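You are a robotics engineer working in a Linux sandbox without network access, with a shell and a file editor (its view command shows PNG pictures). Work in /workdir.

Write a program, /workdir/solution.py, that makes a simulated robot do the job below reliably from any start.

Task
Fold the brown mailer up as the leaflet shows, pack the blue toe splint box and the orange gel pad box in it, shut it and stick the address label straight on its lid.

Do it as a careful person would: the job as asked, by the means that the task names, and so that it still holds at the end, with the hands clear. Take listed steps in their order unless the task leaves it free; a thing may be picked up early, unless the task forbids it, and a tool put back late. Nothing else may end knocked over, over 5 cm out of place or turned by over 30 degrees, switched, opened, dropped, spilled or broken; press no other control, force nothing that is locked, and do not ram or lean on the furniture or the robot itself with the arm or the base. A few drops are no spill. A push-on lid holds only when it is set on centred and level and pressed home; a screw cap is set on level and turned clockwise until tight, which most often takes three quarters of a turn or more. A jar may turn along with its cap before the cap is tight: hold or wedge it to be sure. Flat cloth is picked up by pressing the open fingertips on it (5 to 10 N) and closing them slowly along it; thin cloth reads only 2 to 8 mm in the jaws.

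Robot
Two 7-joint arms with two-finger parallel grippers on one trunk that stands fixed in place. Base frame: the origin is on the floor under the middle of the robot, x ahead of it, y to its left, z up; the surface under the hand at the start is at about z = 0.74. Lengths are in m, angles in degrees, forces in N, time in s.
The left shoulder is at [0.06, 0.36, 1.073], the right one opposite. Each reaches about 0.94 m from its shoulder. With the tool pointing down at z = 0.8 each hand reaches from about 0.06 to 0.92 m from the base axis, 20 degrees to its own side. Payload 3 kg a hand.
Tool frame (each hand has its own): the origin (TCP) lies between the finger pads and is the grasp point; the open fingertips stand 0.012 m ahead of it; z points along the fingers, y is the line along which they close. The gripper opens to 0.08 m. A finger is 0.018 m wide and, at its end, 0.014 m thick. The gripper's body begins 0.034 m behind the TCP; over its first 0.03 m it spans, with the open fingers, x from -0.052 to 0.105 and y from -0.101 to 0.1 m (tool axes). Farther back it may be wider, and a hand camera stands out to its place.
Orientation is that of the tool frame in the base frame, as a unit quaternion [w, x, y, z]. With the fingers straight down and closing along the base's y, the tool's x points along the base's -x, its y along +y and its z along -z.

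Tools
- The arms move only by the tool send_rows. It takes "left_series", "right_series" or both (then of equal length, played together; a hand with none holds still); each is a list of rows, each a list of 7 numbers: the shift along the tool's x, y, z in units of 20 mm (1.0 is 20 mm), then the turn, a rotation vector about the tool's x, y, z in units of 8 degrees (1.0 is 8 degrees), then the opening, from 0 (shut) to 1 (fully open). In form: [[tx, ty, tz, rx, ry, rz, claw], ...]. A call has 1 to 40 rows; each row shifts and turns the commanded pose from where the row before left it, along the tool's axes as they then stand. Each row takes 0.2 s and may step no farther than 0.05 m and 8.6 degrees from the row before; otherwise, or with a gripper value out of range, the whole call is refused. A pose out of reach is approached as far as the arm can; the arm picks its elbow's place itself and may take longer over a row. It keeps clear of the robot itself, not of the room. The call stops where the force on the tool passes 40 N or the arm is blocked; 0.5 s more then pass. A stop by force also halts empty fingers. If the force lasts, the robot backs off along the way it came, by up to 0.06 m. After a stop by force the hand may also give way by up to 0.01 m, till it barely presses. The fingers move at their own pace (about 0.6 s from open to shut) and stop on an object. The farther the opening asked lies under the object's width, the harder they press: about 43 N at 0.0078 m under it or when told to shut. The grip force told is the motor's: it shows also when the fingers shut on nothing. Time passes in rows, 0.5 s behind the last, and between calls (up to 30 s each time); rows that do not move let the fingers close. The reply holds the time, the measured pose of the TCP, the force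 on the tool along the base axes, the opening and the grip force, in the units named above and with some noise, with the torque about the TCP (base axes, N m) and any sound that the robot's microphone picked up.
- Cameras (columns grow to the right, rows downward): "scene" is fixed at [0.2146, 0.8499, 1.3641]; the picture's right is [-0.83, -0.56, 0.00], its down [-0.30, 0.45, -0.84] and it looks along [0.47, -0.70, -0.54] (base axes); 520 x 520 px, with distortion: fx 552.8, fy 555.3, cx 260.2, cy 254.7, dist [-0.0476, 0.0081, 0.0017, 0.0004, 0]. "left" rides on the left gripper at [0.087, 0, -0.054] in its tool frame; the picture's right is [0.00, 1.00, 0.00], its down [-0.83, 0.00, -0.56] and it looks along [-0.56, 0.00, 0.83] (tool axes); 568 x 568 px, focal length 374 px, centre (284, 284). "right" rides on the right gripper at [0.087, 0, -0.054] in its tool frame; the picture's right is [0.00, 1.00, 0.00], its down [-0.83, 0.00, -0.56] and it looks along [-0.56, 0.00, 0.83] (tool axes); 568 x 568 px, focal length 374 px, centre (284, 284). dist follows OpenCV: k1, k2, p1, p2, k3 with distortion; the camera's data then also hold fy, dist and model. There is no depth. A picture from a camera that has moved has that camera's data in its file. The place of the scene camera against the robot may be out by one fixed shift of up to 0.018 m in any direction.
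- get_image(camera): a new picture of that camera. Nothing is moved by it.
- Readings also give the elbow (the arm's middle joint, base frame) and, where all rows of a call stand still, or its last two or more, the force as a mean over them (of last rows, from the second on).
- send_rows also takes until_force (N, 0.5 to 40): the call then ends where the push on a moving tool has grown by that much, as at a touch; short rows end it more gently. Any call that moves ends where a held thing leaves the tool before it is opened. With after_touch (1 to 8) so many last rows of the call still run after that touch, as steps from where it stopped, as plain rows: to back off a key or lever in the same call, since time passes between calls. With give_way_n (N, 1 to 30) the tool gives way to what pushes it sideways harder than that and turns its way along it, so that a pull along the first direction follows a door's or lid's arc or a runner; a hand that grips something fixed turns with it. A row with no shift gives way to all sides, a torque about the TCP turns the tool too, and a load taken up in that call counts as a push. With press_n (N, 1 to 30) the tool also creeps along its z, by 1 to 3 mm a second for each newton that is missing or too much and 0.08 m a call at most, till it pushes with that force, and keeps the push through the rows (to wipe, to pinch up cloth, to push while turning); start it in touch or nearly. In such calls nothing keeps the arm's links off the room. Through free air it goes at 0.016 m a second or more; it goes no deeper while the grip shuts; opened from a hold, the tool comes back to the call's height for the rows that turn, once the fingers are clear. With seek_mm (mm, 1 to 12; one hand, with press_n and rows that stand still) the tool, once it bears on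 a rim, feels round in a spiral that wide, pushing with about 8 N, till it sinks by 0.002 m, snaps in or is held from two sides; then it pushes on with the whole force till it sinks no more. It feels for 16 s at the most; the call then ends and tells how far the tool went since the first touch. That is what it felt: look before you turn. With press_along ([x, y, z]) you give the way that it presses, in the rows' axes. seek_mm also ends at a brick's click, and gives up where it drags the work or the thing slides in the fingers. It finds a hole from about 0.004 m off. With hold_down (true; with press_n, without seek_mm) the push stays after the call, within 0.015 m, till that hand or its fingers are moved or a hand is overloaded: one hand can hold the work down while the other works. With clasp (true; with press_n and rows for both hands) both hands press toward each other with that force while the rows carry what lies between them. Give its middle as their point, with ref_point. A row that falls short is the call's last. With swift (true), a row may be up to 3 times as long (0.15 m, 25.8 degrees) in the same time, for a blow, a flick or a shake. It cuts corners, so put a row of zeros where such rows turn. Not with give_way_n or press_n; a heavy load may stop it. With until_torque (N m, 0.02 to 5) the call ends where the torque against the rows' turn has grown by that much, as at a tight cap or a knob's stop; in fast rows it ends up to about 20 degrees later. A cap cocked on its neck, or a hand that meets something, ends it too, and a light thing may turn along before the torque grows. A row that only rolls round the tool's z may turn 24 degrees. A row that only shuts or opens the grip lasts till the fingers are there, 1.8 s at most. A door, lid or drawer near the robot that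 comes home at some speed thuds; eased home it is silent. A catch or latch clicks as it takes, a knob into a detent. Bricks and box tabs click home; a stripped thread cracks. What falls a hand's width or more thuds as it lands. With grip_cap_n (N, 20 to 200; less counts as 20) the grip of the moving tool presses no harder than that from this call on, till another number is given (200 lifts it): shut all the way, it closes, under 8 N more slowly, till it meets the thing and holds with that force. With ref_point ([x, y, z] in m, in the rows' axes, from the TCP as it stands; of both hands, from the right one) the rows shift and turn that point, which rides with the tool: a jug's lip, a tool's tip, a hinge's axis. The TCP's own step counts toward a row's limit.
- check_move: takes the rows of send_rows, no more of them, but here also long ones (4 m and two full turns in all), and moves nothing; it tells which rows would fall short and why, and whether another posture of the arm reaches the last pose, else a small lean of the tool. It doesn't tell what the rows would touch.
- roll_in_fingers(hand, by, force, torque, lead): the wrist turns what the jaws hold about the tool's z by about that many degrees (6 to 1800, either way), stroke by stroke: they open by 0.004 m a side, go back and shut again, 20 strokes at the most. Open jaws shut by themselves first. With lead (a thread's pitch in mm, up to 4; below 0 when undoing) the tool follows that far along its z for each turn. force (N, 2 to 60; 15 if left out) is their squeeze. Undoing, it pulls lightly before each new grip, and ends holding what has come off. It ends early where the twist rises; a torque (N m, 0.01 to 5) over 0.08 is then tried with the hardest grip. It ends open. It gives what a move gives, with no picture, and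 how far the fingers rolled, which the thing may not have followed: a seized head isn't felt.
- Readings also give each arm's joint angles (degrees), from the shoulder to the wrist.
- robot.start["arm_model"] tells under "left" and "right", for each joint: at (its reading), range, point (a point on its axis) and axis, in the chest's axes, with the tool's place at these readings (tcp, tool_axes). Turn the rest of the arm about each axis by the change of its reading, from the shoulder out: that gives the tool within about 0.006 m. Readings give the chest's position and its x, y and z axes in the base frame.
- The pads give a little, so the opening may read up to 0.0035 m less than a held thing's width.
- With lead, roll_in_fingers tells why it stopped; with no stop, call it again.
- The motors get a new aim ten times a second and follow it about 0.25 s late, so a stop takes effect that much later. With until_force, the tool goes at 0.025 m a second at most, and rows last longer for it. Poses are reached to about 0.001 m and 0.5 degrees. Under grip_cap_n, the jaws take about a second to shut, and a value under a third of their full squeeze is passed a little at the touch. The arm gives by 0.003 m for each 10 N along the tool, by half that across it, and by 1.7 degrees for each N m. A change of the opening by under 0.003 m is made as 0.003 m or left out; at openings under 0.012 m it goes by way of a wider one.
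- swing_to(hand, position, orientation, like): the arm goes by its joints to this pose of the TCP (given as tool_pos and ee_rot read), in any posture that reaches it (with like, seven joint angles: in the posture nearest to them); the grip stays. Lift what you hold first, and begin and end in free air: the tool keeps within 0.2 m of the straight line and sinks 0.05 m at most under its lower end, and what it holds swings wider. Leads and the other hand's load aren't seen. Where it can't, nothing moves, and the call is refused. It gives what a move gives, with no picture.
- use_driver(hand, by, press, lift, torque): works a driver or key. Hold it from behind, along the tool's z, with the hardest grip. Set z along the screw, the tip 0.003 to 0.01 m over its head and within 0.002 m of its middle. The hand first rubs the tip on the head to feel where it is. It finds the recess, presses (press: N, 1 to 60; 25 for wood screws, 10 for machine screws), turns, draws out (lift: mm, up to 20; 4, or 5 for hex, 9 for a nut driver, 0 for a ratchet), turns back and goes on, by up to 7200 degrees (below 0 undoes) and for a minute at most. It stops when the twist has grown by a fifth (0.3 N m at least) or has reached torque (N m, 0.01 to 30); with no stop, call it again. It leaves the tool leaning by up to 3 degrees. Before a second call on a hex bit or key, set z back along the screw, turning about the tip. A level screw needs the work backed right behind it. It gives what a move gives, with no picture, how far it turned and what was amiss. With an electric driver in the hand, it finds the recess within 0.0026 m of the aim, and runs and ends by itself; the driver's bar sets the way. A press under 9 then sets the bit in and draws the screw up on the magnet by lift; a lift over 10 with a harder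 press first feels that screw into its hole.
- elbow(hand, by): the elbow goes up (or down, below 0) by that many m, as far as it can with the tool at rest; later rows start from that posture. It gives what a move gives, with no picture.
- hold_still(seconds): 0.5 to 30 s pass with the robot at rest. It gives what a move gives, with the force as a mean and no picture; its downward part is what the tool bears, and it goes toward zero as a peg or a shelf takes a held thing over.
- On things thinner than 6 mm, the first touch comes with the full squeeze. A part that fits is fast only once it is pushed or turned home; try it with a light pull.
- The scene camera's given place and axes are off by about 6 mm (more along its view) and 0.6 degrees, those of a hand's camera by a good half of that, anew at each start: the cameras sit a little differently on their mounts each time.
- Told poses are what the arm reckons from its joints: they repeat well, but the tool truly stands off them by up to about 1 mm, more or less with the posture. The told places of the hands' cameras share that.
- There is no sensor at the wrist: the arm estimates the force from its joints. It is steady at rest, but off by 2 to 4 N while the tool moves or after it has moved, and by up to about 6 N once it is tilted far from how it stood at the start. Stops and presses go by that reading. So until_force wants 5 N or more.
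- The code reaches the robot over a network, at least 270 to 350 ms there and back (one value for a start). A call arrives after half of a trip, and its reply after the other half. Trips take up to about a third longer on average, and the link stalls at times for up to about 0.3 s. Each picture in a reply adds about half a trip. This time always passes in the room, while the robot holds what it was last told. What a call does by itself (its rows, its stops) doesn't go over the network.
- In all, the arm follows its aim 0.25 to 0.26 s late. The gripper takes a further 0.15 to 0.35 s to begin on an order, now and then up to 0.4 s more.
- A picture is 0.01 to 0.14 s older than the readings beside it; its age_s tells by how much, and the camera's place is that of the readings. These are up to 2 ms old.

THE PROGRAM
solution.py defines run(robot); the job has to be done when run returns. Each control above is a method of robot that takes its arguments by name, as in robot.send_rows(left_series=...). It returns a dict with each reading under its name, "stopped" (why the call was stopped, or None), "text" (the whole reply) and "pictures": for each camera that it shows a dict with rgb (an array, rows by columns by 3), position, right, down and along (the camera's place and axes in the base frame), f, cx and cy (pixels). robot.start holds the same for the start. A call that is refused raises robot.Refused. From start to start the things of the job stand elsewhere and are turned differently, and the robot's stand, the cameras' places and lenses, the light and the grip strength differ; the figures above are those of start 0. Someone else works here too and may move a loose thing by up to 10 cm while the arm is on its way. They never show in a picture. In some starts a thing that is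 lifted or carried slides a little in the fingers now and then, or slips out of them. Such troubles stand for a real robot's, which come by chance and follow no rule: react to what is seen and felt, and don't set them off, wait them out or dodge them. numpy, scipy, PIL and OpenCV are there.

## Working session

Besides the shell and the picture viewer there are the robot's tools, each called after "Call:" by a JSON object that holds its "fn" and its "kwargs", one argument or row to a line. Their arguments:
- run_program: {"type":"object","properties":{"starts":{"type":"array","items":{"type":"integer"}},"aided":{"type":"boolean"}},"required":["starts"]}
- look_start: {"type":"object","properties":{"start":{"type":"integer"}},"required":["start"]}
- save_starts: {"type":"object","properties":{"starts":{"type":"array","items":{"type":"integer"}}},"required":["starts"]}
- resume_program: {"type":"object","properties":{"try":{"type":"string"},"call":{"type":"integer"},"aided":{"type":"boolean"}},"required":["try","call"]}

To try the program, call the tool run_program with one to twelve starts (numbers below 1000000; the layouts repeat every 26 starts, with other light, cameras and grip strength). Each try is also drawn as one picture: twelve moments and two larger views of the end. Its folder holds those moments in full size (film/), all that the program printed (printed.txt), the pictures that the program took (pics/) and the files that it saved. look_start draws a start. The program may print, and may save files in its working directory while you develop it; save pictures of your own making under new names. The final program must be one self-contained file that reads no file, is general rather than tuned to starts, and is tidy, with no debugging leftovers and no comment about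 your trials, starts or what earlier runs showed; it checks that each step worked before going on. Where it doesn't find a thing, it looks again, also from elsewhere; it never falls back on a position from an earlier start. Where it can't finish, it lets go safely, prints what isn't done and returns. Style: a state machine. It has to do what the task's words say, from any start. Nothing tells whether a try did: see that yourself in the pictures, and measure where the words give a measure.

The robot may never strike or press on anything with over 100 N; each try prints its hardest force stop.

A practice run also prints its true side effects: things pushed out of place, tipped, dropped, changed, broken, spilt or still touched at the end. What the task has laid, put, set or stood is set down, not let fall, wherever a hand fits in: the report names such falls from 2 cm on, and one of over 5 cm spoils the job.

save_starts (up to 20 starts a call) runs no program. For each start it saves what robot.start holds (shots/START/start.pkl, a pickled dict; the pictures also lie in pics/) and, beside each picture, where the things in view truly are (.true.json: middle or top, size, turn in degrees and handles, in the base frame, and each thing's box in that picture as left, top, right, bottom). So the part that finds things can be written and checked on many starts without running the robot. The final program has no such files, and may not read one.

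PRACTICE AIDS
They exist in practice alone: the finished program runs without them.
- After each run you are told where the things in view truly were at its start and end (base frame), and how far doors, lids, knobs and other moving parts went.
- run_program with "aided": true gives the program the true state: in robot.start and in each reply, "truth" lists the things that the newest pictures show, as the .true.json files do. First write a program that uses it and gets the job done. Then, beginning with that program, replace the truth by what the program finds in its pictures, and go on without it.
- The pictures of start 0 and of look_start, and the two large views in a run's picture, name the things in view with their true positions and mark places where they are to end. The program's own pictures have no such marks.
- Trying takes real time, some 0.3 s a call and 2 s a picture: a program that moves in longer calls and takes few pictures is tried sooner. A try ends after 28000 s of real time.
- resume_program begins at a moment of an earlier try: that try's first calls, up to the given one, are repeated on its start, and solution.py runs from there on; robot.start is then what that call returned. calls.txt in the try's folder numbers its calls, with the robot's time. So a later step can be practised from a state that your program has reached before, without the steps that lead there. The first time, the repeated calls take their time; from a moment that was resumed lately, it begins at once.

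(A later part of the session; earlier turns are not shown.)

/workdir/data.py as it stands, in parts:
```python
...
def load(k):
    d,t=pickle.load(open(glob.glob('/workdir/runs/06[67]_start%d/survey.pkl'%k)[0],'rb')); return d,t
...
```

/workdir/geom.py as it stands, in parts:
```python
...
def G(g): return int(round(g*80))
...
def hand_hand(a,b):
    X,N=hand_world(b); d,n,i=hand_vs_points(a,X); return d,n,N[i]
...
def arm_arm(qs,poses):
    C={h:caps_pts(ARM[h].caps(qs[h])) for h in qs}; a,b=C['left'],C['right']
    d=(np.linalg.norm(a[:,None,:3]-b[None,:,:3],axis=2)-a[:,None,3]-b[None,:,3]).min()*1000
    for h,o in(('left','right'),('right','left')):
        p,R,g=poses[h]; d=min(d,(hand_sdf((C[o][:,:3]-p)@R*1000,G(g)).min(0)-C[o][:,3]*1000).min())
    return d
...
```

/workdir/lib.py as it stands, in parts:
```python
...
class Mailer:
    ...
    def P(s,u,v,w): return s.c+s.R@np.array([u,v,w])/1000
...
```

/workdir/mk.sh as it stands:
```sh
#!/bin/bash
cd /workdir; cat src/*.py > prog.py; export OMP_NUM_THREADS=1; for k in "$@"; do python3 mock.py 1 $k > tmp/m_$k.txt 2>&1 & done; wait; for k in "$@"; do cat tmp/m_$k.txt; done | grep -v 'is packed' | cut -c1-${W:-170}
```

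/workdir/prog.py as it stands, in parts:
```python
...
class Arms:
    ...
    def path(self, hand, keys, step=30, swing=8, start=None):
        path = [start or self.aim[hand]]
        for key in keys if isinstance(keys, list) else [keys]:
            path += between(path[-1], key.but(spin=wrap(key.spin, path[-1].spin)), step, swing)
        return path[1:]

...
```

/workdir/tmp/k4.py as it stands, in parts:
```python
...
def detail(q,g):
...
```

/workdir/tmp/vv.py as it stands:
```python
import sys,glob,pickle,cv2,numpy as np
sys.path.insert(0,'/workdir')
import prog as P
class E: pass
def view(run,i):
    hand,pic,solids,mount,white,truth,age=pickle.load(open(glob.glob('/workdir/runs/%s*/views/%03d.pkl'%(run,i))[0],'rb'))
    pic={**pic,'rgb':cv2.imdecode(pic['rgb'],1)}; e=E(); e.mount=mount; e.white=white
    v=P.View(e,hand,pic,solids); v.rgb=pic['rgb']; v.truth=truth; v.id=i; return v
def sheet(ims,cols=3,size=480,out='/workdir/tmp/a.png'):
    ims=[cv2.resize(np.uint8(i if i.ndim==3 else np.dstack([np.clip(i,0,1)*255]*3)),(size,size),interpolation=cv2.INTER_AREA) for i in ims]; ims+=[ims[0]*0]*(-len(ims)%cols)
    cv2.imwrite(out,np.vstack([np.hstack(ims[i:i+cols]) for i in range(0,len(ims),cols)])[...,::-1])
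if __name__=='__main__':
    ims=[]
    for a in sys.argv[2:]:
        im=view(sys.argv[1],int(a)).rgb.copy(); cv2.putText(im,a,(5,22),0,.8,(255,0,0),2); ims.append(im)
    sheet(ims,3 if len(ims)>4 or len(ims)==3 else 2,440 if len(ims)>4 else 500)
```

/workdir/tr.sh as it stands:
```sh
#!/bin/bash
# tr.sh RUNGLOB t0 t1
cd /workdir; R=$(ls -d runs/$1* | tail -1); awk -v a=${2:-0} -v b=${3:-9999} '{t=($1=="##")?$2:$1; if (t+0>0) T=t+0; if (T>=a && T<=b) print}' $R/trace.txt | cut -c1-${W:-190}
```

```bash
cd /workdir; ./tr.sh 082_start4 917 1057; ./tr.sh 081 872 963
```

```text
 917.0  L6 (30 -10 203) F(1 3 0) g80.0 J12,10,20,125,-5,46,-55
##   917 good l71 q0.62 0.1s orange e(0.2 -0.6 -0.4)
## == SHUT t917.0 real 1672 
 919.5  L0 (-221 49 270) F(-0 1 0) g80.0 J-4,0,8,126,-0,54,-85
 924.2  R0 (220 52 270) F(1 0 0) g80.0 J21,9,4,115,-1,57,-65
 926.9  R0 (60 -60 190) F(0 0 0) g80.0 J46,14,-2,120,1,46,-46
 929.3  R4 (59 -61 76) F(0 1 0) g33.6 J45,27,-1,121,0,32,-46
##   929 track l72 q1.00 0.2s (540 99 -90.5) e(0.4 0.4 -0.5) Rtop 102/83 Rinner 85/97 Ltop 104/89
 932.0  R5 (60 -57 31) F(0 2 0) g33.6
 933.9  R3 (60 -57 31) F(-0 2 0) g2.9 M(540 99 -91 t0)
 938.4  R17 (56 94 31) F(1 2 -1) g2.9 J23,50,15,88,-17,44,-135 M(575 99 0 t0)
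 939.6  L0 (-0 271 270) F(3 0 -0) g80.0
 941.2  R1 (60 -57 31) F(1 -1 -1) g33.8
 943.7  R8 (60 -56 174) F(2 -0 -0) g33.8 J20,37,19,89,-14,57,-137
 945.5  L2 (-0 270 270) F(3 -0 -0) g80.0 R2 (60 -56 173) F(2 -0 0) g79.8
 948.4  R0 (0 -170 270) F(1 -1 -0) g79.8 J27,10,2,113,-1,57,-60
##   948 track l73,r74 q1.00 0.3s (575 100 -0.1) e(0.1 0.8 -0.1) lid -66/-65 Rtop 96/83 Rinner 85/97 Ltop 98/89
 952.6  R0 (89 -76 163) F(3 -2 -2) g79.8 J22,34,5,100,58,42,-108
 954.5  R5 (90 -55 76) F(2 -1 -2) g24.1
##   954 track l75 q0.96 0.2s (575 100 -0.1) e(0.3 0.7 -0.1) Rtop 95/83 Rinner 85/97 Ltop 97/89
 957.0  R4 (90 -29 47) F(2 -1 -1) g24.1 J24,51,9,89,61,34,-112
 958.8  R3 (90 -29 47) F(2 -1 -1) g9.5
 961.4  L0 (-22 315 204) F(-1 -1 -3) g80.0 J-27,17,2,122,51,80,-52
 963.9  L8 (-22 225 115) F(-1 -0 -2) g68.0 J-21,24,8,127,60,66,-58
 971.0  L31 (-22 38 141) F(0 -1 2) g39.1 J1,15,18,132,56,36,-30 back=91 lid=3 tuck=128
 976.8 wait Rtop=82 Rinner=99
 978.3  R1 (90 -29 47) F(1 -1 -1) g19.6
 980.1  R5 (90 -96 121) F(2 -1 -1) g23.6 J20,37,6,100,60,40,-113
 982.7  R0 (0 -280 270) F(0 0 0) g23.6 J20,2,-1,123,0,54,-71
 987.6  L20 (-22 -22 82) F(1 2 5) g43.5 J42,31,-8,111,-20,54,50 lid=62 tuck=125 M(575 97 0 t0)
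 990.3  L9 (-22 -41 72) F(-1 -1 9) g66.9 J22,27,8,124,6,26,24 lid=85 tuck=55 Rwing=89 Lwing=89 M(575 93 0 t0)
 991.9  L4 (-21 -41 71) F(-2 1 19) g66.9 tuck=46
1002.8 wait L0 (-21 -41 70) F(-1 0 18) g66.9 lid=87 tuck=43
1005.1  L7 (-22 -41 92) F(1 1 -1) g67.1 lid=66 tuck=55 M(574 90 0 t0)
1007.2  L5 (-22 -41 203) F(1 -0 -1) g80.0 J20,12,10,123,8,42,24 R5 (0 -280 270) F(1 -2 -1) g79.6 lid=45
1011.0  L0 (-0 270 270) F(2 -2 -2) g80.0 J-0,-2,-1,129,0,53,-91
1013.1  R0 (0 -170 270) F(1 -1 -0) g79.6
##   1013 track l76,r77 q0.99 0.5s (574 90 0.3) e(-0.4 0.0 0.3) tuck 50/55 Rbear 81/90 Lbear 81/90 lid 52/45 Rtop 93/80 Rinner 85/99
## 1013 PRINT Could not shut the lid: the lid stands at 52 degrees.
1016.7  R1 (0 -160 270) F(1 -1 -0) g79.6
1018.0  R2 (0 -161 270) F(1 -1 -1) g79.6
1019.1  L1 (3 280 270) F(2 -1 -2) g80.0
1020.3  L2 (3 280 270) F(2 -1 -2) g80.0
## == SHUT1 t1020.3 real 1900 
1021.6  L2 (3 280 270) F(2 -1 -2) g80.0 R2 (0 -161 270) F(1 -1 -1) g79.6
1022.7  L0 (2 270 271) F(3 -0 -3) g80.0
1023.8  R0 (-1 -170 270) F(1 -1 0) g79.6
##   1024 track l78,r79 q1.00 0.3s (574 90 0.3) e(-0.2 -0.1 0.3) Rtop 90/80 Rinner 85/99
1028.1  R0 (90 -76 184) F(1 -1 -2) g79.6 J25,32,1,100,58,45,-107
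1030.0  R5 (90 -55 77) F(2 -1 -1) g24.3 J24,44,5,95,64,38,-115 lid=59 tuck=84 M(570 103 4 t0)
##   1030 track l80 q1.00 0.2s (570 103 4.0) e(0.4 -0.1 -0.0) tuck 55/84 Rbear 80/90 Rinner 85/99
## 1030 PRINT Could not shut the lid: the mailer has moved.
1031.8  L1 (21 256 270) F(2 -0 -0) g80.0
1033.1  L2 (21 256 270) F(2 -0 -0) g80.0
1034.6  R1 (89 -75 77) F(3 -1 -1) g30.4 M(570 104 4 t0)
1037.9  R12 (86 -115 200) F(2 -2 -0) g30.4 J46,35,-20,88,13,59,-67 lid=45 tuck=68 M(569 104 4 t0)
## == SHUT2 t1037.9 real 1930 
1039.8  L2 (21 256 270) F(2 -1 0) g80.0 R2 (86 -114 201) F(2 -1 -0) g79.6
1040.9  L0 (15 269 270) F(3 -1 0) g80.0
1042.7  R0 (-16 -170 271) F(1 -1 0) g79.6 J30,9,-0,115,-0,56,-60
##   1043 track l81,r82 q0.96 0.4s (570 104 3.9) e(0.9 -0.2 -0.1) tuck 60/68 lid 55/45 Rinner 85/99
1047.1  R0 (90 -76 180) F(1 -1 -0) g79.6 J29,34,-3,96,58,48,-108
1049.0  R5 (89 -55 77) F(3 -2 -1) g23.9 J27,46,2,91,63,42,-115 lid=57 tuck=86 M(565 117 8 t0)
##   1049 track l83 q0.97 0.2s (565 118 7.6) e(-0.1 -0.5 -0.4) tuck 60/86 Rinner 85/99
## 1049 PRINT Could not shut the lid: the mailer has moved.
1050.8  L1 (36 253 270) F(0 -0 -1) g80.0 M(565 118 8 t0)
1052.1  L2 (36 253 270) F(0 -0 -1) g80.0
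1053.6  R1 (88 -75 78) F(3 -2 -1) g30.0 tuck=85 M(564 118 8 t0)
1057.0  R13 (87 -116 200) F(2 -1 -0) g30.0 J50,38,-23,85,16,60,-71 lid=45 tuck=68
## 1057 PRINT Not done: shut the lid; lay the label on the lid; press the label down.
## END t1057.0 real 1961 front=91 back=91 lid=45 tuck=68 Rfear=90 Rbear=90 Rwing=88 Router=90 Rtop=80 Rinner=99 Lfear=90 Lbear=90 Lwing=88 Louter=90 Ltop=89 Linner=90
##   872 good l34 q0.65 0.0s orange e(-0.4 0.4 -0.4)
## == SHUT t871.9 real 1539 
 875.5  L0 (-220 51 271) F(1 -0 -1) g79.9 J4,-8,0,135,0,52,-86
 877.6  R0 (60 -61 190) F(-1 -1 1) g79.9 J45,10,2,127,-1,43,-42
 879.3  R4 (60 -61 77) F(-1 -1 2) g33.7 J44,23,3,128,-2,29,-41
##   879 track l35 q0.99 0.2s (491 101 -89.9) e(1.7 0.7 0.1) Rtop 104/79 Rinner 83/100 Ltop 105/81 Linner 81/98
 882.0  R5 (61 -57 32) F(-1 -3 3) g33.7
 884.1  R3 (61 -57 31) F(-0 -3 3) g3.0 M(490 100 -90 t0)
 888.1  R16 (57 94 32) F(-0 -2 2) g3.0 J20,45,19,99,-21,39,-130 M(525 100 0 t0)
 889.4  L0 (-0 270 271) F(-0 -1 -1) g79.9
 890.9  R1 (60 -57 32) F(-2 0 3) g33.7
 893.4  R8 (60 -57 174) F(-1 1 1) g33.7 J16,31,24,100,-16,53,-133
 895.7  L2 (0 270 271) F(-0 -2 -1) g79.9 R2 (60 -56 174) F(-1 2 1) g79.9
 898.5  R0 (0 -170 270) F(-1 2 0) g79.9 J27,3,5,122,-0,55,-58
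##   898 track l36,r37 q1.00 0.3s (526 100 0.1) e(1.3 0.2 0.1) Rbear 80/90 lid -65/-65 Rtop 99/79 Rinner 83/100 Ltop 100/81 Linner 81/98
 902.9  R0 (90 -76 163) F(-1 2 1) g79.9 J25,28,5,109,63,39,-111
 904.8  R5 (90 -55 77) F(0 1 1) g24.1
##   905 track l38 q0.96 0.2s (526 99 0.1) e(1.3 -0.7 0.1) Rbear 80/90 Rtop 98/79 Rinner 83/100 Ltop 99/81
 907.3  R4 (90 -29 47) F(-0 -0 1) g24.1 J26,45,9,99,69,31,-119
 909.0  R3 (90 -28 47) F(0 -0 0) g9.2
 911.6  L0 (-22 315 205) F(2 1 -1) g79.9 J-22,10,-6,131,51,81,-56
 913.9  L7 (-22 226 115) F(0 1 -1) g68.1 J-16,18,1,136,62,67,-63
 921.0  L31 (-21 38 142) F(0 0 2) g38.5 J5,8,15,141,63,35,-34 back=91 lid=2 tuck=126 Rinner=102 M(525 99 1 t0)
 926.9 wait M(525 99 0 t0)
 928.1  R1 (90 -29 47) F(1 2 0) g20.4 Rtop=77
 930.1  R5 (90 -95 121) F(1 0 -1) g24.4 J22,32,6,110,67,38,-118
 932.8  R0 (-1 -280 270) F(-0 2 2) g24.4 J22,-5,-0,132,0,53,-69
 937.7  L20 (-22 -22 83) F(-0 -0 5) g43.7 J41,26,-3,119,-22,52,55 lid=64 tuck=117 M(524 102 0 t0)
 940.9  L9 (-21 -40 71) F(-1 0 3) g67.0 J21,22,12,133,5,21,27 lid=88 tuck=92 M(524 97 0 t0)
 942.6  L4 (-21 -41 67) F(-1 1 9) g67.0 lid=91 tuck=88
 953.5 wait L0 (-21 -41 67) F(-1 1 9) g67.0
 955.8  L7 (-22 -41 92) F(-1 -1 -1) g67.0
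 958.1  L5 (-22 -41 205) F(-0 -0 -2) g79.9 J18,5,14,132,8,40,26 R5 (-1 -280 271) F(-2 1 2) g79.9
 961.9  L0 (1 271 270) F(-0 -2 -1) g79.9 J-1,-10,-0,138,0,52,-91
##   963 track l39,r40 q0.99 0.4s (525 97 0.5) e(1.1 0.3 0.5) tuck 83/88 Rbear 79/90 lid 89/91 Rfear 80/90 Rtop 95/77 Rinner 83/102 Ltop 94/81 Linner 81/98
## == LABEL t963.3 real 1736 
```

```bash
cd /workdir; ./tr.sh 082_start2 990 1046; ./tr.sh 082_start3 1031 1131; python3 tmp/vv.py 082_start2 68 69 70 71
```

```text
 990.8  R0 (-3 -171 270) F(1 -2 1) g79.9
##   991 track l66,r67 q0.99 0.4s (529 114 1.5) e(1.2 0.6 0.5) tuck 83/88 lid 89/91 Rtop 88/77 Rinner 82/102 Linner 83/92
## == LABEL t990.8 real 1956 
 995.6  R12 (-14 -413 199) F(2 -1 1) g79.9 J14,-3,-6,142,-0,41,7
##   996 feeder r68 q0.47/0.81 0.0s (603 -297 -86.2)
##   996 label r68 q0.73 0.0s e(2.0 -0.4 -0.0)
1004.2  R0 (-39 -433 183) F(-1 -2 -0) g79.9 J-2,-8,-0,159,125,39,-63
1006.5  R7 (-29 -429 83) F(-0 -2 1) g30.4 J-7,13,3,153,136,50,-80
1008.6  R6 (-7 -414 77) F(-2 -3 1) g30.4
1012.5  R15 (-19 -422 119) F(-0 -1 -1) g0.4
1014.0  R3 (-44 -438 190) F(-0 -2 -1) g0.4 J-6,-10,3,160,125,39,-62
1018.8  R19 (-1 -17 120) F(3 -0 2) g0.4 J12,42,22,101,57,59,-42
1020.8  L0 (1 59 270) F(-0 -0 -0) g79.9 J1,-4,20,131,2,53,-70
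##   1021 track l69 q0.93 0.2s (529 113 1.5) e(1.2 0.0 0.5) Rinner 82/102
##   1021 _over_lid l69 q0.84 0.0s dev(4.8 3.2 -0.5) droop -41 e(2.1 7.9 -7.0)
1023.2  R3 (-5 -21 108) F(2 1 3) g0.4
1026.5  R12 (-2 -27 78) F(2 -1 2) g0.4
1030.6  L16 (0 22 74) F(-1 2 1) g0.0 J0,22,23,136,47,21,-111
1032.5  L5 (1 22 71) F(-7 1 18) g0.0
1033.6  L1 (1 22 71) F(-6 1 15) g0.0
1035.0  L15 (1 22 67) F(-2 1 5) g0.2 R15 (-2 -25 81) F(2 1 2) g14.2
##   1035 TEXT stopped in row 3 (left hand): the force on the tool passed its limit at 48 N (the readings are from after the stop); the commanded pose is now the measured one
## 1035 PRINT Could not lay the label on the lid: a hand was stopped: stopped in row 3 (left hand): the force on the tool passed its limit at 48 N (th.
1036.5  R1 (-2 -24 85) F(-0 2 9) g29.2
1039.7  R13 (25 -71 169) F(1 -0 -0) g30.2 J28,26,7,107,24,49,-13 M(532 108 2 t0)
##   1040 TEXT right hand out of reach, approached as far as the arm can: row 11 (row 11: the arm would meet the other arm; short by 0.009 m and 6.0 degrees)
## 1040 PRINT The right hand is not clear: a pose was out of reach.
1041.2  L1 (1 22 67) F(-1 0 1) g30.1
1044.5  L12 (1 49 200) F(-1 3 -6) g30.1 J8,3,15,134,-1,43,-65
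## == LABEL1 t1044.5 real 2082 
1031.1  R0 (-1 -170 271) F(-0 -0 0) g79.4
##   1031 track l81,r82 q0.99 0.4s (573 98 1.2) e(-0.4 0.6 0.2) tuck 84/88 Rbear 79/90 Lbear 78/90 lid 88/91 Rfear 80/90 Rinner 86/98
## == LABEL t1031.1 real 1979 
1035.7  R12 (131 -452 199) F(0 1 0) g79.4 J16,26,-17,102,9,53,-5
##   1036 feeder r83 q0.49/0.76 0.0s (785 -331 -60.7)
##   1036 label r83 q0.76 0.0s e(-0.1 1.1 -0.6)
1043.0  R0 (109 -484 183) F(-1 1 1) g79.4 J-3,18,-3,125,118,35,-51
1045.2  R7 (120 -478 83) F(-0 2 2) g30.0 J-3,32,-4,119,127,40,-62
1047.2  R6 (143 -465 78) F(-2 -0 2) g30.0
1051.1  R15 (131 -472 120) F(-0 1 2) g0.5
1052.5  R3 (103 -487 189) F(-2 1 2) g0.5 J-3,16,-3,126,116,35,-50
1057.3  R20 (-1 -16 120) F(1 2 2) g0.5 J17,35,17,110,89,41,-48
1059.8  L0 (1 61 270) F(0 1 2) g79.7 J11,4,10,122,-1,55,-68
##   1060 track l84 q0.91 0.2s (573 97 1.2) e(-0.1 0.0 0.2) Rinner 86/98 Ltop 79/87
##   1060 _over_lid l84 q0.79 0.0s dev(0.8 -1.3 0.6) droop -31 e(0.1 5.2 -0.3)
1061.9  R3 (-2 -14 108) F(1 1 3) g0.5
1065.2  R12 (-2 -22 79) F(0 2 2) g0.5
1070.0  L16 (0 21 74) F(-1 2 1) g0.0 J9,26,14,127,45,25,-108
1071.8  L5 (0 20 67) F(-3 1 10) g0.0
1072.8  L1 (0 20 67) F(-4 1 13) g0.0
1076.6  L15 (1 20 67) F(-3 1 12) g0.0 R15 (-2 -42 90) F(1 2 1) g23.8
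1078.3  L4 (1 20 67) F(-3 2 12) g0.0 R4 (-3 -117 160) F(0 3 1) g23.8
1079.5  L2 (0 21 78) F(-1 1 -1) g0.0
## == DAB t1079.5 real 2099 
1080.5  L1 (0 22 79) F(-1 1 -1) g0.0
1081.5  L1 (0 22 75) F(-0 1 2) g0.0
1083.4  L5 (0 22 67) F(-3 2 12) g0.0
1084.6  L2 (0 22 77) F(0 2 -2) g0.0
1085.8  L2 (-1 12 74) F(0 2 1) g0.0
1087.7  L5 (-0 12 67) F(-2 1 9) g0.0 M(574 97 1 t0)
1088.7  L1 (-0 12 67) F(-5 1 14) g0.0
1089.9  L2 (-0 12 76) F(-0 1 -1) g0.0
1091.1  L2 (-1 0 74) F(0 3 1) g0.0
1093.0  L5 (-0 -0 66) F(-2 2 9) g0.0
1094.0  L1 (-0 -0 66) F(-3 3 11) g0.0
1095.2  L2 (-0 -0 76) F(1 1 -1) g0.0
1096.5  L2 (-0 -12 74) F(1 3 0) g0.0
1098.3  L5 (-0 -12 66) F(-2 2 8) g0.0
1099.3  L1 (-0 -12 66) F(-2 2 11) g0.0
1100.5  L2 (-1 -12 76) F(1 1 -1) g0.0
1101.8  L2 (-0 -24 75) F(0 2 0) g0.0
1103.6  L5 (-0 -25 65) F(-1 1 6) g0.0
1104.6  L1 (-0 -25 65) F(-2 1 9) g0.0
1105.6  L1 (-0 -25 65) F(-3 1 13) g0.0
1106.9  L2 (-0 -24 74) F(-0 0 -1) g0.0
1108.1  L2 (-1 -36 75) F(1 2 1) g0.0
1110.7  L5 (0 -36 65) F(2 1 5) g0.0
1111.9  L2 (0 -37 65) F(-1 1 12) g0.0
1113.2  L2 (-0 -37 75) F(1 -0 -0) g0.0
1114.4  L2 (0 -49 74) F(1 2 1) g0.0
1116.2  L5 (0 -49 64) F(0 0 3) g0.0
1117.4  L2 (0 -49 64) F(-2 1 9) g0.0
1118.5  L1 (0 -49 63) F(-3 0 14) g0.0
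1119.7  L2 (-1 -49 72) F(-1 1 -1) g0.0
1121.7  L3 (-1 -49 121) F(1 0 0) g79.7 J17,23,12,123,40,28,-96
1123.7  L0 (4 270 270) F(0 0 1) g79.7 J5,-3,-6,130,-0,53,-91
1124.9  R2 (-3 -117 200) F(1 2 2) g23.8 J9,19,14,122,82,50,-43
1126.9  R2 (-3 -117 200) F(1 2 2) g79.4
1129.9  R0 (-4 -170 270) F(-0 -0 -1) g79.4 J25,9,4,114,-1,57,-60
##   1130 track l85,r86 q0.99 0.3s (573 97 1.2) e(-1.0 0.4 0.2) Rfear 79/90 Rinner 86/98 Ltop 78/87
##   1130 _over_lid l85,r86 q0.95 0.0s dev(-1.4 2.0 0.2) droop 0 e(-0.5 0.5 -0.7)
## 1130 PRINT The mailer is packed, shut and labelled.
## END t1129.9 real 2183 front=89 back=91 lid=91 tuck=88 Rfear=90 Rbear=90 Rwing=89 Router=90 Rtop=81 Rinner=98 Lfear=90 Lbear=90 Lwing=89 Louter=90 Ltop=87 Linner=92
```

View /workdir/tmp/a.png

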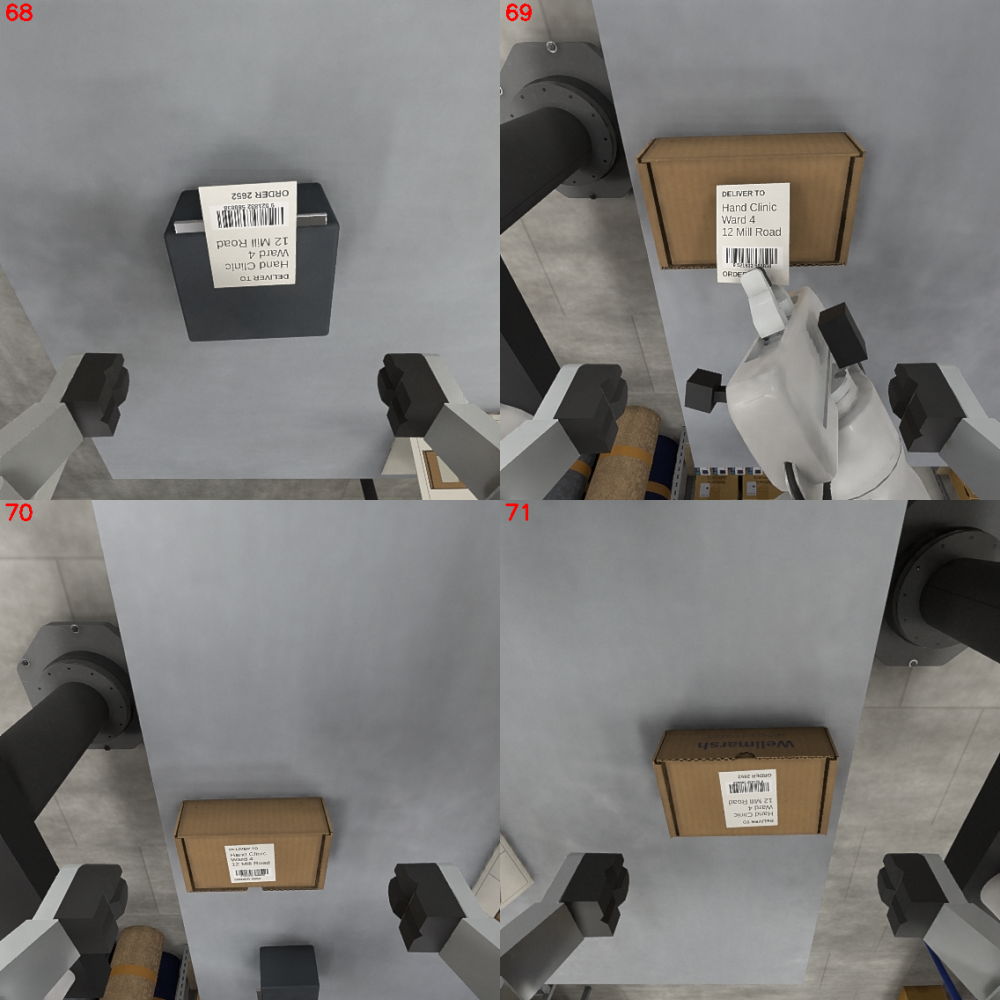

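```bash
cd /workdir; cat mock.py; ./mk.sh 2 | tail -4; ls runs/082_start2/film
```

```text
"""runs prog.Job offline on a perfect robot, with the expected states in place of vision, and checks clearances"""
import sys, numpy as np, pickle, time, prog as P, geom as G
sys.path.insert(0,'/workdir/tmp')
from k4 import detail
from data import load,true_pose
class Refused(Exception): pass
class Robot:
    Refused=Refused
    def __init__(s,k,check=True):
        s.start=pickle.load(open('/workdir/shots/0/start.pkl','rb')); s.p={};s.R={};s.g={};s.t=0;s.check=check; s.q={h:G.ARM[h].q0.copy() for h in P.HANDS}; s.job=None; s.worst={}; s.seq=[]; s.sw=[]; s.calls=0
        for h in P.HANDS:
            w,x,y,z=s.start[h+'_ee_rot']; s.p[h]=np.array(s.start[h+'_tool_pos']); s.R[h]=P.Rotation.from_quat([x,y,z,w]).as_matrix(); s.g[h]=1
    def reply(s):
        r={'stopped':None,'heard':'click','text':'every row is in reach','time':s.t}
        for h in P.HANDS:
            r[h+'_joint angles']=np.degrees(s.q[h]); q=P.Rotation.from_matrix(s.R[h]).as_quat(); r[h+'_ee_rot']=[q[3],*q[:3]]; r[h+'_tool_pos']=s.p[h].copy(); st=s.job.state.name
            tip=(s.p[h]+0.012*s.R[h][:,2])[2]; r[h+'_force']=[0,0,max(0,(0.743-tip)*3000) if h in s.job.arms.bearing and st not in('LABEL','DAB') else 12*(tip<0.805 and st in('LABEL','DAB'))]
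            r[h+'_opening']=max(s.g[h]*.08,.047 if h=='left' and st in('CLEAR','PACK_BLUE','PACK_ORANGE') else .009 if st=='SHUT' and abs(s.R[h][2,2])<.8 else .003)
        return r
    def note(s,key,v,info):
        key=(s.job.state.name,key)
        if v<s.worst.get(key,(1e9,))[0]: s.worst[key]=(round(float(v)),info,round(s.t))
    def send_rows(s,left_series=None,right_series=None,**kw):
        S={'left':left_series,'right':right_series}; n=len(left_series or right_series); s.calls+=1; assert 0<n<=40
        for i in range(n):
            for h,rows in S.items():
                if rows:
                    r=np.array(rows[i]); assert np.linalg.norm(r[:3])*.02<=.05 and np.linalg.norm(r[3:6])*8<=8.6,(s.job.state,r)
                    s.p[h]=s.p[h]+s.R[h]@r[:3]*.02; s.R[h]=s.R[h]@P.turn(r[3:6]*8); s.g[h]=r[6]
                    if s.check:
                        s.q[h],e=G.ARM[h].track(s.p[h],s.R[h],s.q[h])
                        if e>3: s.note('reach '+h,-e,np.round(s.p[h],2))
                        m=np.degrees(np.minimum(s.q[h]-G.ARM[h].lim[:,0],G.ARM[h].lim[:,1]-s.q[h]))
                        if m.min()<8: s.note('limit '+h,m.min(),s.js(h))
            s.t+=.2; s.seq.append((s.job.state.name,s.calls,{h:(s.p[h].copy(),s.R[h].copy(),s.g[h]) for h in P.HANDS}))
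            if s.check and (i%2 or i==n-1): s.clear(S)
        s.t+=.9; return s.reply()
    def clear(s,S,tag=''):
        po={h:(s.p[h],s.R[h],s.g[h]) for h in P.HANDS}
        d=G.arm_arm(s.q,po)
        if d<55: s.note(tag+'AA',d,detail(s.q,s.g)[0][1]+' L'+s.js('left')+' R'+s.js('right'))
        if np.linalg.norm(s.p['left']-s.p['right'])<.3:
            d,a,b=G.hand_hand(po['left'],po['right'])
            if d<15: s.note(tag+'HH',d,a+'/'+b)
        if s.job.table:
            for h in P.HANDS:
                if S.get(h) and s.p[h][2]<1.0:
                    X,N=G.hand_world(po[h]); X=X[::3]; N=N[::3]
                    if tag and (X[:,2].min()-.74)*1000<90: s.note(tag+h+' low',(X[:,2].min()-.74)*1000,N[X[:,2].argmin()])
                    for name,st in s.job.table.things.items():
                        size=P.GOODS.get(name,P.FEEDER_SIZE)
                        if name!='feeder' and (s.job.taken_at or s.job.state.name in('SHUT','LABEL','DAB') or s.job.state.name[:4] in('PACK','CLEA')): continue
                        d=np.maximum(P.clearance(st,size,X),(X[:,2]-.74)*1000-size[2])
                        if d.min()<(30 if tag else 12): s.note(tag+h+' '+name,d.min(),N[d.argmin()])
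                    if s.job.mailer.get('back') and not s.sliding():
                        pts=np.vstack([np.linspace(a,b,8) for sol,nm in zip(P.MAILER.solids(s.job.mailer),P.MAILER.panels) if nm in('lid','tuck') or nm[0]=='wing' for a,b in zip(sol,np.roll(sol,1,0))])
                        d,nm,_=G.hand_vs_points(po[h],pts)
                        if d<(30 if tag else 8) and (tag or not(h=='left' and s.job.state.name in('BACK_WALL','SHUT','LABEL','DAB'))): s.note(tag+h+' lid',d,nm)
    def sliding(s):
        f=sys._getframe()
        while f:
            if f.f_code.co_name=='move' and f.f_back.f_code.co_name=='hold' and f.f_locals['keys'] is f.f_back.f_locals['slide']: return True
            f=f.f_back
    def js(s,h): return ','.join('%.0f'%x for x in np.degrees(s.q[h]))
    def swing_to(s,hand,position,orientation,like):
        p=np.array(position); R=P.Rotation.from_quat(np.roll(orientation,-1)).as_matrix(); s.t+=3.5; q0=s.q[hand]
        q,e=G.ARM[hand].near(p,R,np.radians(like)); s.sw.append('%s%s%.0f'%(s.job.state.name[:2],hand[0],like[2]))
        if e>3: s.note('swing reach '+hand,-e,np.round(p,2))
        for k in np.linspace(0,1,12)[1:-1]:
            s.q[hand]=q0+(q-q0)*k; s.p[hand],s.R[hand]=G.ARM[hand].fk(s.q[hand])[:2]
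            if s.check: s.clear({hand:1},'sw ')
        s.q[hand],s.p[hand],s.R[hand]=q,p,R; return s.reply()
    def hold_still(s,seconds): s.t+=seconds+.4; return s.reply()
    def check_move(s,**k): return s.reply()
def go(k,check=True,lane=None):
    d,t=load(k); c,yaw=true_pose(t); R=Robot(k,check); J=P.Job(R); R.job=J; st=lambda n:{'x':t[n]['centre'][0]*1000,'y':t[n]['centre'][1]*1000,'yaw':t[n]['yaw']}
    L=st('address label'); pics=[0]
    def views(self,hands=P.HANDS): pics[0]+=len(hands); R.t+=.5*len(hands); return [None]*len(hands)
    P.Eyes.views=views; P.track_mailer=lambda v,s,f:{**s,**f}; P.find_good=lambda v,n,*a:dict(J.table.things[n]); P.find_feeder=lambda *a:J.table.things['feeder']; P.find_label=lambda *a:L; P.label_over_lid=lambda v,f,*a:P.state_of(f)
    J.mailer={'x':c[0]*1000,'y':c[1]*1000,'yaw':yaw}; T=J.table=P.Table(.45 if k in(3,4,8,10) else .4,LEFT[k])
    T.things={'blue':st('blue toe splint box'),'orange':st('orange gel pad box'),'feeder':P.state_of(P.Frame(P.frame_of(L).at(0,48),L['yaw']))}; T.choose_lane(); T.lane=lane or T.lane; J.state=P.State.CLEAR
    J.arms.travel(200,**{h:P.overhead(np.array([.68,c[1]+.15*s]),200,spin=-150*s) for h,s in P.OUTWARD.items()}); R.worst={}
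    plan=P.Table.plan_drag; legs=[]
    def plan2(m,g):
        t0=time.time(); r=plan(T,m,g); fr=P.glide(P.frame_of(m),r[0],20,6,50); rim=P.MAILER.footprint(m); rim=P.frame_of(m).of(rim)
        cl=min(P.clearance(s,z,f.centre+rim@f.axes.T/1000).min() for f in fr for s,z in T.others())
        legs.append('%s%d>(%.0f %.0f)%+.0f c%.0f r%.0f %.1fs'%(r[1][0],r[2],(r[0].centre[0]-T.edge)*1000,(r[0].centre[1]-T.lane)*1000,r[0].yaw-m['yaw'],cl,T.drag_risk(fr,rim)[0],time.time()-t0)); return r
    T.plan_drag=plan2; before=dict(T.things); J.run()
    print(k,'lane %.2f t %.0f pics %d'%(T.lane,R.t,pics[0]),{n:'%.0f,%.0f'%(s['x']-before[n]['x'],s['y']-before[n]['y']) for n,s in T.things.items() if s!=before[n]},' | '.join(legs))
    print('    ',*R.sw)
    for key,v in R.worst.items(): print('    ',*key,*v)
try: LEFT=pickle.load(open('tmp/left.pkl','rb'))
except Exception:
    import v8; LEFT={}
    for k in range(13):
        V,t,E=v8.views(k); e=.45 if k in(3,4,8,10) else .4; LEFT[k]=P.table_edge([V[8]],1,np.arange(.5,.95,.002),np.arange(e+.03,e+.6,.004))
    pickle.dump(LEFT,open('tmp/left.pkl','wb'))
if __name__=='__main__':
    for k in sys.argv[2:]: go(int(k.split(':')[0]),sys.argv[1]=='1',float((k+':0').split(':')[1]))
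     PACK_BLUE left lid 6 fing+ 694
     PACK_ORANGE left lid 6 fing+ 722
     SHUT AA 51 l.body/w L5,8,16,141,63,35,-34 R28,45,6,99,71,32,-120 781
     LABEL right lid 3 pad- 865
00_0s.png
01_44s.png
02_92s.png
03_116s.png
04_169s.png
05_247s.png
06_355s.png
07_507s.png
08_703s.png
09_825s.png
10_965s.png
11_1093s.png
```

```bash
cd /workdir; sed -n 1,200p geom.py | grep -n "def hand_world" -B32 -A32 | cut -c1-220; cat > tmp/l1.py <<'E'
import sys,pickle,glob,numpy as np
sys.path.insert(0,'/workdir'); sys.path.insert(0,'/workdir/tmp')
import prog as P, geom as G
from k4 import detail
def moves(run):
    o=open(glob.glob('/workdir/runs/%s*/moves.pkl'%run)[0],'rb')
    while 1:
        try: yield pickle.load(o)
        except EOFError: return
if __name__=='__main__':
  for name,kw,r in moves(sys.argv[1]):
    if float(sys.argv[2])<=r['time']<=float(sys.argv[3]):
        po={};q={};g={}
        for h in P.HANDS:
            w,x,y,z=r[h+'_ee_rot']; po[h]=(np.array(r[h+'_tool_pos']),P.Rotation.from_quat([x,y,z,w]).as_matrix(),r[h+'_opening']/.08); q[h]=np.radians(r[h+'_joint angles']); g[h]=po[h][2]
        print(r['time'],name,G.hand_hand(po['left'],po['right']),'AA',round(G.arm_arm(q,po)),detail(q,g)[:2],np.round(r['left_force']),np.round(r['left_moment'],1),np.round(r['right_force']),np.round(r['right_moment'],1),po['right'][1][:,0].round(2))
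E
python3 tmp/l1.py 082_start2 1026 1040; python3 tmp/l1.py 082_start3 1065 1079;  python3 tmp/l1.py 081 1000 1011
```

```text
10-    def box(n,x,y,z,R=I3):
11-        lo=np.array([x[0],y[0],z[0]],float); hi=np.array([x[1],y[1],z[1]],float); B.append((n,(lo+hi)/2,abs(hi-lo)/2,R))
12-    for s,n in ((1,'+'),(-1,'-')):
13-        g=gap/2
14-        box('pad'+n,(-9,9),(s*g,s*(g+14.5)),(-7,12))
15-        box('fing'+n,(-10,10),(s*(g+2),s*(g+20)),(-16,-7))
16-        box('fing'+n,(-10.5,10.5),(s*(g+2),s*(g+26)),(-35,-16))
17-    box('body',(-21,21),(-102,102),(-104,-34)); box('body',(-26,26),(-60,60),(-104,-40)); box('body',(-32,32),(-32,32),(-112,-80))
18-    box('block',(-54,-28),(-19,19),(-83,-44))
19-    B.append(('cam',np.array([95.,0,-66]),np.array([15.,18,13]),rot([0,1,0],-34)))
20-    B.append(('stalk',np.array([56.,0,-83]),np.array([32.,6,6]),rot([0,1,0],-24)))
21-    for a in (0,45): B.append(('wrist',np.array([0.,0,-185]),np.array([38.,38,75]),rot([0,0,1],a)))
22-    box('bump',(-30,30),(0,90),(-152,-112)); box('cable',(-8,8),(-106,0),(-125,-104))
23-    return B
24-@lru_cache(None)
25-def hand_points(gap):
26-    P=[];N=[]
27-    for n,c,h,R in hand_boxes(gap):
28-        st=4 if n[:3] in('pad','fin') else 9
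29-        g=[np.linspace(-x,x,max(2,int(2*x/st)+1)) for x in h]
30-        X=np.stack(np.meshgrid(*g),-1).reshape(-1,3); X=X[(np.abs(X)>h-1e-6).any(1)]
31-        P.append(X@R.T+c); N+=[n]*len(X)
32-    return np.vstack(P),np.array(N)
33-def hand_sdf(X,gap):
34-    D=[]
35-    for n,c,h,R in hand_boxes(gap):
36-        q=np.abs((X-c)@R)-h; D.append(np.linalg.norm(np.maximum(q,0),axis=1)+np.minimum(q.max(1),0))
37-    return np.array(D)
38-def G(g): return int(round(g*80))
39-def hand_vs_points(pose,X):
40-    p,R,g=pose; D=hand_sdf((X-p)@R*1000,G(g)); i=np.unravel_index(D.argmin(),D.shape)
41-    return D[i],hand_boxes(G(g))[i[0]][0],i[1]
42:def hand_world(pose):
43-    p,R,g=pose; P,N=hand_points(G(g)); return p+P@R.T/1000,N
44-def hand_hand(a,b):
45-    X,N=hand_world(b); d,n,i=hand_vs_points(a,X); return d,n,N[i]
46-def hand_table(pose,edge):
47-    X,N=hand_world(pose); q=np.stack([edge-X[:,0],X[:,2]-0.74],1)*1000
48-    d=np.linalg.norm(np.maximum(q,0),axis=1)+np.minimum(q.max(1),0); return d.min(),N[d.argmin()]
49-# ---- mailer: name: parent, hinge point (flat uv), outward direction, polygon (flat uv)
50-def mirror(P): return [(-u,v) for u,v in P]
51-def rect(u0,u1,v0,v1): return [(u0,v0),(u1,v0),(u1,v1),(u0,v1)]
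52-PAN={'base':(None,None,None,rect(-93.2,93.2,-56.5,56.5)),
53- 'fW':('base',(0,-56.5),(0,-1),rect(-90,90,-116.5,-56.5)),'bW':('base',(0,56.5),(0,1),rect(-90,90,56.5,117.9)),
54- 'lid':('bW',(0,117.9),(0,1),rect(-82,82,117.9,227)),
55- 'tuck':('lid',(0,227),(0,1),[(-77.5,227),(77.5,227),(77.5,263),(72,276),(60,281),(-60,281),(-72,276),(-77.5,263)])}
56-EAR=[(0,2.5),(47,2.5),(51,6),(51,43),(26,57.5),(0,58)]
57-for s,n in ((1,'R'),(-1,'L')):
58-    m=lambda P:[(s*u,v) for u,v in P]
59-    PAN[n+'fE']=('fW',(s*89.9,0),(s,0),m([(89.9+a,-56.5-b) for a,b in EAR]))
60-    PAN[n+'bE']=('bW',(s*89.9,0),(s,0),m([(89.9+a,56.5+b) for a,b in EAR]))
61-    PAN[n+'lidwing']=('lid',(s*82,0),(s,0),m([(82+a,117.9+b) for a,b in [(0,2),(10,4),(22,11),(33,22),(44,37),(50,48),(51,84),(0,104)]]))
62-    PAN[n+'outW']=('base',(s*93.2,0),(s,0),m(rect(93.2,154.3,-57.5,57.5)))
63-    PAN[n+'Wtop']=(n+'outW',(s*154.3,0),(s,0),m(rect(154.3,161.1,-54,54)))
64-    PAN[n+'inW']=(n+'Wtop',(s*161.1,0),(s,0),m([(161.1,-54),(220,-51),(220,-40),(222.5,-39),(222.5,-21),(220,-20),(220,20),(222.5,21),(222.5,39),(220,40),(220,51),(161.1,54)]))
65-def panel_frames(A):
66-    T={'base':(I3,np.zeros(3))}
67-    for n,(par,h,o,P) in PAN.items():
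68-        if par is None: continue
69-        R=rot([o[1],-o[0],0],A.get(n,0)); h=np.array([*h,1.5]); Rp,tp=T[par]; T[n]=(Rp@R,tp+Rp@(h-R@h))
70-    return T
71-def flat2box(A,n,u,v,w=1.5):
72-    R,t=panel_frames(A)[n]; return R@np.array([u,v,w])+t
73-@lru_cache(None)
74-def panel_pts(n):
1026.5 send_rows (np.float64(101.98473933693353), 'pad+', np.str_('body')) AA 133 [(np.float64(133.26004678328738), 'l.block/w'), (np.float64(157.7390886535594), 'l.block/f2')] [-1. -0. -1.] [0.4 0.1 0. ] [ 2. -1.  2.] [-0.1  0.   0. ] [-0.85 -0.53 -0.  ]
1030.6 send_rows (np.float64(20.28800532399279), 'block', np.str_('body')) AA 86 [(np.float64(86.16611451893112), 'r.body/w'), (np.float64(93.4596053787271), 'r.body/l6')] [-1.  2.  1.] [0.1 0.  0.1] [2. 0. 1.] [ 0.1  0.1 -0.1] [-0.85 -0.52 -0.  ]
1032.5 send_rows (np.float64(21.850885182334114), 'block', np.str_('body')) AA 83 [(np.float64(82.54914412646093), 'r.body/w'), (np.float64(91.07727781381814), 'r.body/l6')] [-7.  1. 18.] [0.1 0.1 0.1] [4. 2. 1.] [ 0.1  0.4 -0.2] [-0.85 -0.52  0.01]
1033.6 send_rows (np.float64(21.974346544539326), 'block', np.str_('body')) AA 83 [(np.float64(83.59353615264078), 'r.body/w'), (np.float64(92.14701458075629), 'r.body/l6')] [-6.  1. 15.] [0.1 0.1 0.2] [4. 1. 1.] [ 0.1  0.3 -0.2] [-0.85 -0.52  0.  ]
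1035.0 send_rows (np.float64(23.66521241707771), 'block', np.str_('body')) AA 78 [(np.float64(79.0433303354443), 'r.body/w'), (np.float64(88.1439340711635), 'r.body/l6')] [-2.  1.  5.] [ 0.1  0.1 -0.1] [2. 1. 2.] [-0.1  0.   0.1] [-0.85 -0.53  0.01]
1036.5 send_rows (np.float64(20.090281519023407), 'block', np.str_('fing+')) AA 75 [(np.float64(75.02297276011834), 'r.body/w'), (np.float64(84.43441791161251), 'r.body/l6')] [-1. -2.  1.] [ 0.2  0.  -0. ] [-0.  2.  9.] [ 0. -0.  0.] [-0.85 -0.53  0.01]
1039.7 send_rows (np.float64(35.755320382424124), 'wrist', np.str_('body')) AA 31 [(np.float64(31.608100372581532), 'r.body/w'), (np.float64(51.97254034282143), 'r.body/l6')] [-1.  0.  1.] [ 0.1 -0.1 -0.1] [ 1. -0. -0.] [-0.   0.1 -0. ] [-0.85 -0.52  0.  ]
1065.2 send_rows (np.float64(103.25534397847743), 'pad-', np.str_('body')) AA 126 [(np.float64(126.11053169792379), 'l.block/w'), (np.float64(143.01277076927147), 'l.block/f2')] [0. 1. 1.] [ 0.  -0.2  0. ] [0. 2. 2.] [-0.4  0.3  0.3] [-1.   -0.01  0.  ]
1070.0 send_rows (np.float64(24.62091768047594), 'block', np.str_('body')) AA 79 [(np.float64(79.21985318587116), 'r.body/w'), (np.float64(90.06445626554299), 'r.body/f2')] [-1.  2.  1.] [ 0.  -0.2  0.1] [-1.  2.  3.] [-0.5  0.3  0.2] [-1.   -0.01  0.  ]
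1071.8 send_rows (np.float64(26.665494282303257), 'block', np.str_('body')) AA 73 [(np.float64(73.99506759217579), 'r.body/w'), (np.float64(85.67723915984627), 'r.body/f2')] [-3.  1. 10.] [ 0.1 -0.1  0.3] [-0.  2.  3.] [-0.5  0.2  0.2] [-1.   -0.01 -0.  ]
1072.8 send_rows (np.float64(26.579030455329757), 'block', np.str_('body')) AA 73 [(np.float64(73.9604741824196), 'r.body/w'), (np.float64(85.633873903508), 'r.body/f2')] [-4.  1. 13.] [ 0.1 -0.1  0.3] [-0.  3.  3.] [-0.5  0.2  0.2] [-1.   -0.01 -0.  ]
1076.6 send_rows (np.float64(36.54353720637896), 'block', np.str_('pad+')) AA 77 [(np.float64(76.45467430275264), 'r.body/w'), (np.float64(91.95203932717985), 'r.body/f2')] [-3.  1. 12.] [ 0.1 -0.1  0.3] [0. 2. 1.] [-0.2  0.3  0.2] [-1.   -0.01 -0.  ]
1078.3 send_rows (np.float64(106.7384656047514), 'block', np.str_('pad+')) AA 115 [(np.float64(115.29122270659457), 'r.body/w'), (np.float64(141.82536786443492), 'r.body/f2')] [-3.  2. 12.] [ 0.1 -0.1  0.3] [0. 3. 1.] [-0.3  0.2  0.2] [-1.   -0.01 -0.  ]
1003.4 send_rows (np.float64(27.112590236649183), 'block', np.str_('body')) AA 85 [(np.float64(84.20145001702568), 'r.body/w'), (np.float64(95.97117463055207), 'r.body/l6')] [ 0.  1. -1.] [ 0.1 -0.1  0.2] [-0.  2.  0.] [-0.3  0.  -0.2] [ 1.    0.01 -0.  ]
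1004.7 send_rows (np.float64(29.562186935172967), 'block', np.str_('body')) AA 80 [(np.float64(80.88095461483391), 'r.body/w'), (np.float64(93.22167176650888), 'r.body/l6')] [-2.  1. 11.] [ 0.3 -0.   0.3] [ 1.  2. -0.] [-0.3 -0.1 -0.2] [1. 0. 0.]
1008.3 send_rows (np.float64(40.15503161360128), 'block', np.str_('pad-')) AA 86 [(np.float64(85.7694066373501), 'r.body/w'), (np.float64(101.93608485880247), 'r.body/f2')] [-2.  0. 10.] [ 0.3 -0.   0.3] [ 0.  3. -1.] [-0.2 -0.  -0.2] [1. 0. 0.]
1010.0 send_rows (np.float64(110.79607265127184), 'block', np.str_('pad-')) AA 126 [(np.float64(125.2041113757196), 'r.body/w'), (np.float64(151.79220475099925), 'r.body/f2')] [-2.  1.  9.] [ 0.3 -0.   0.3] [ 1.  2. -1.] [-0.2 -0.  -0.3] [1. 0. 0.]
```

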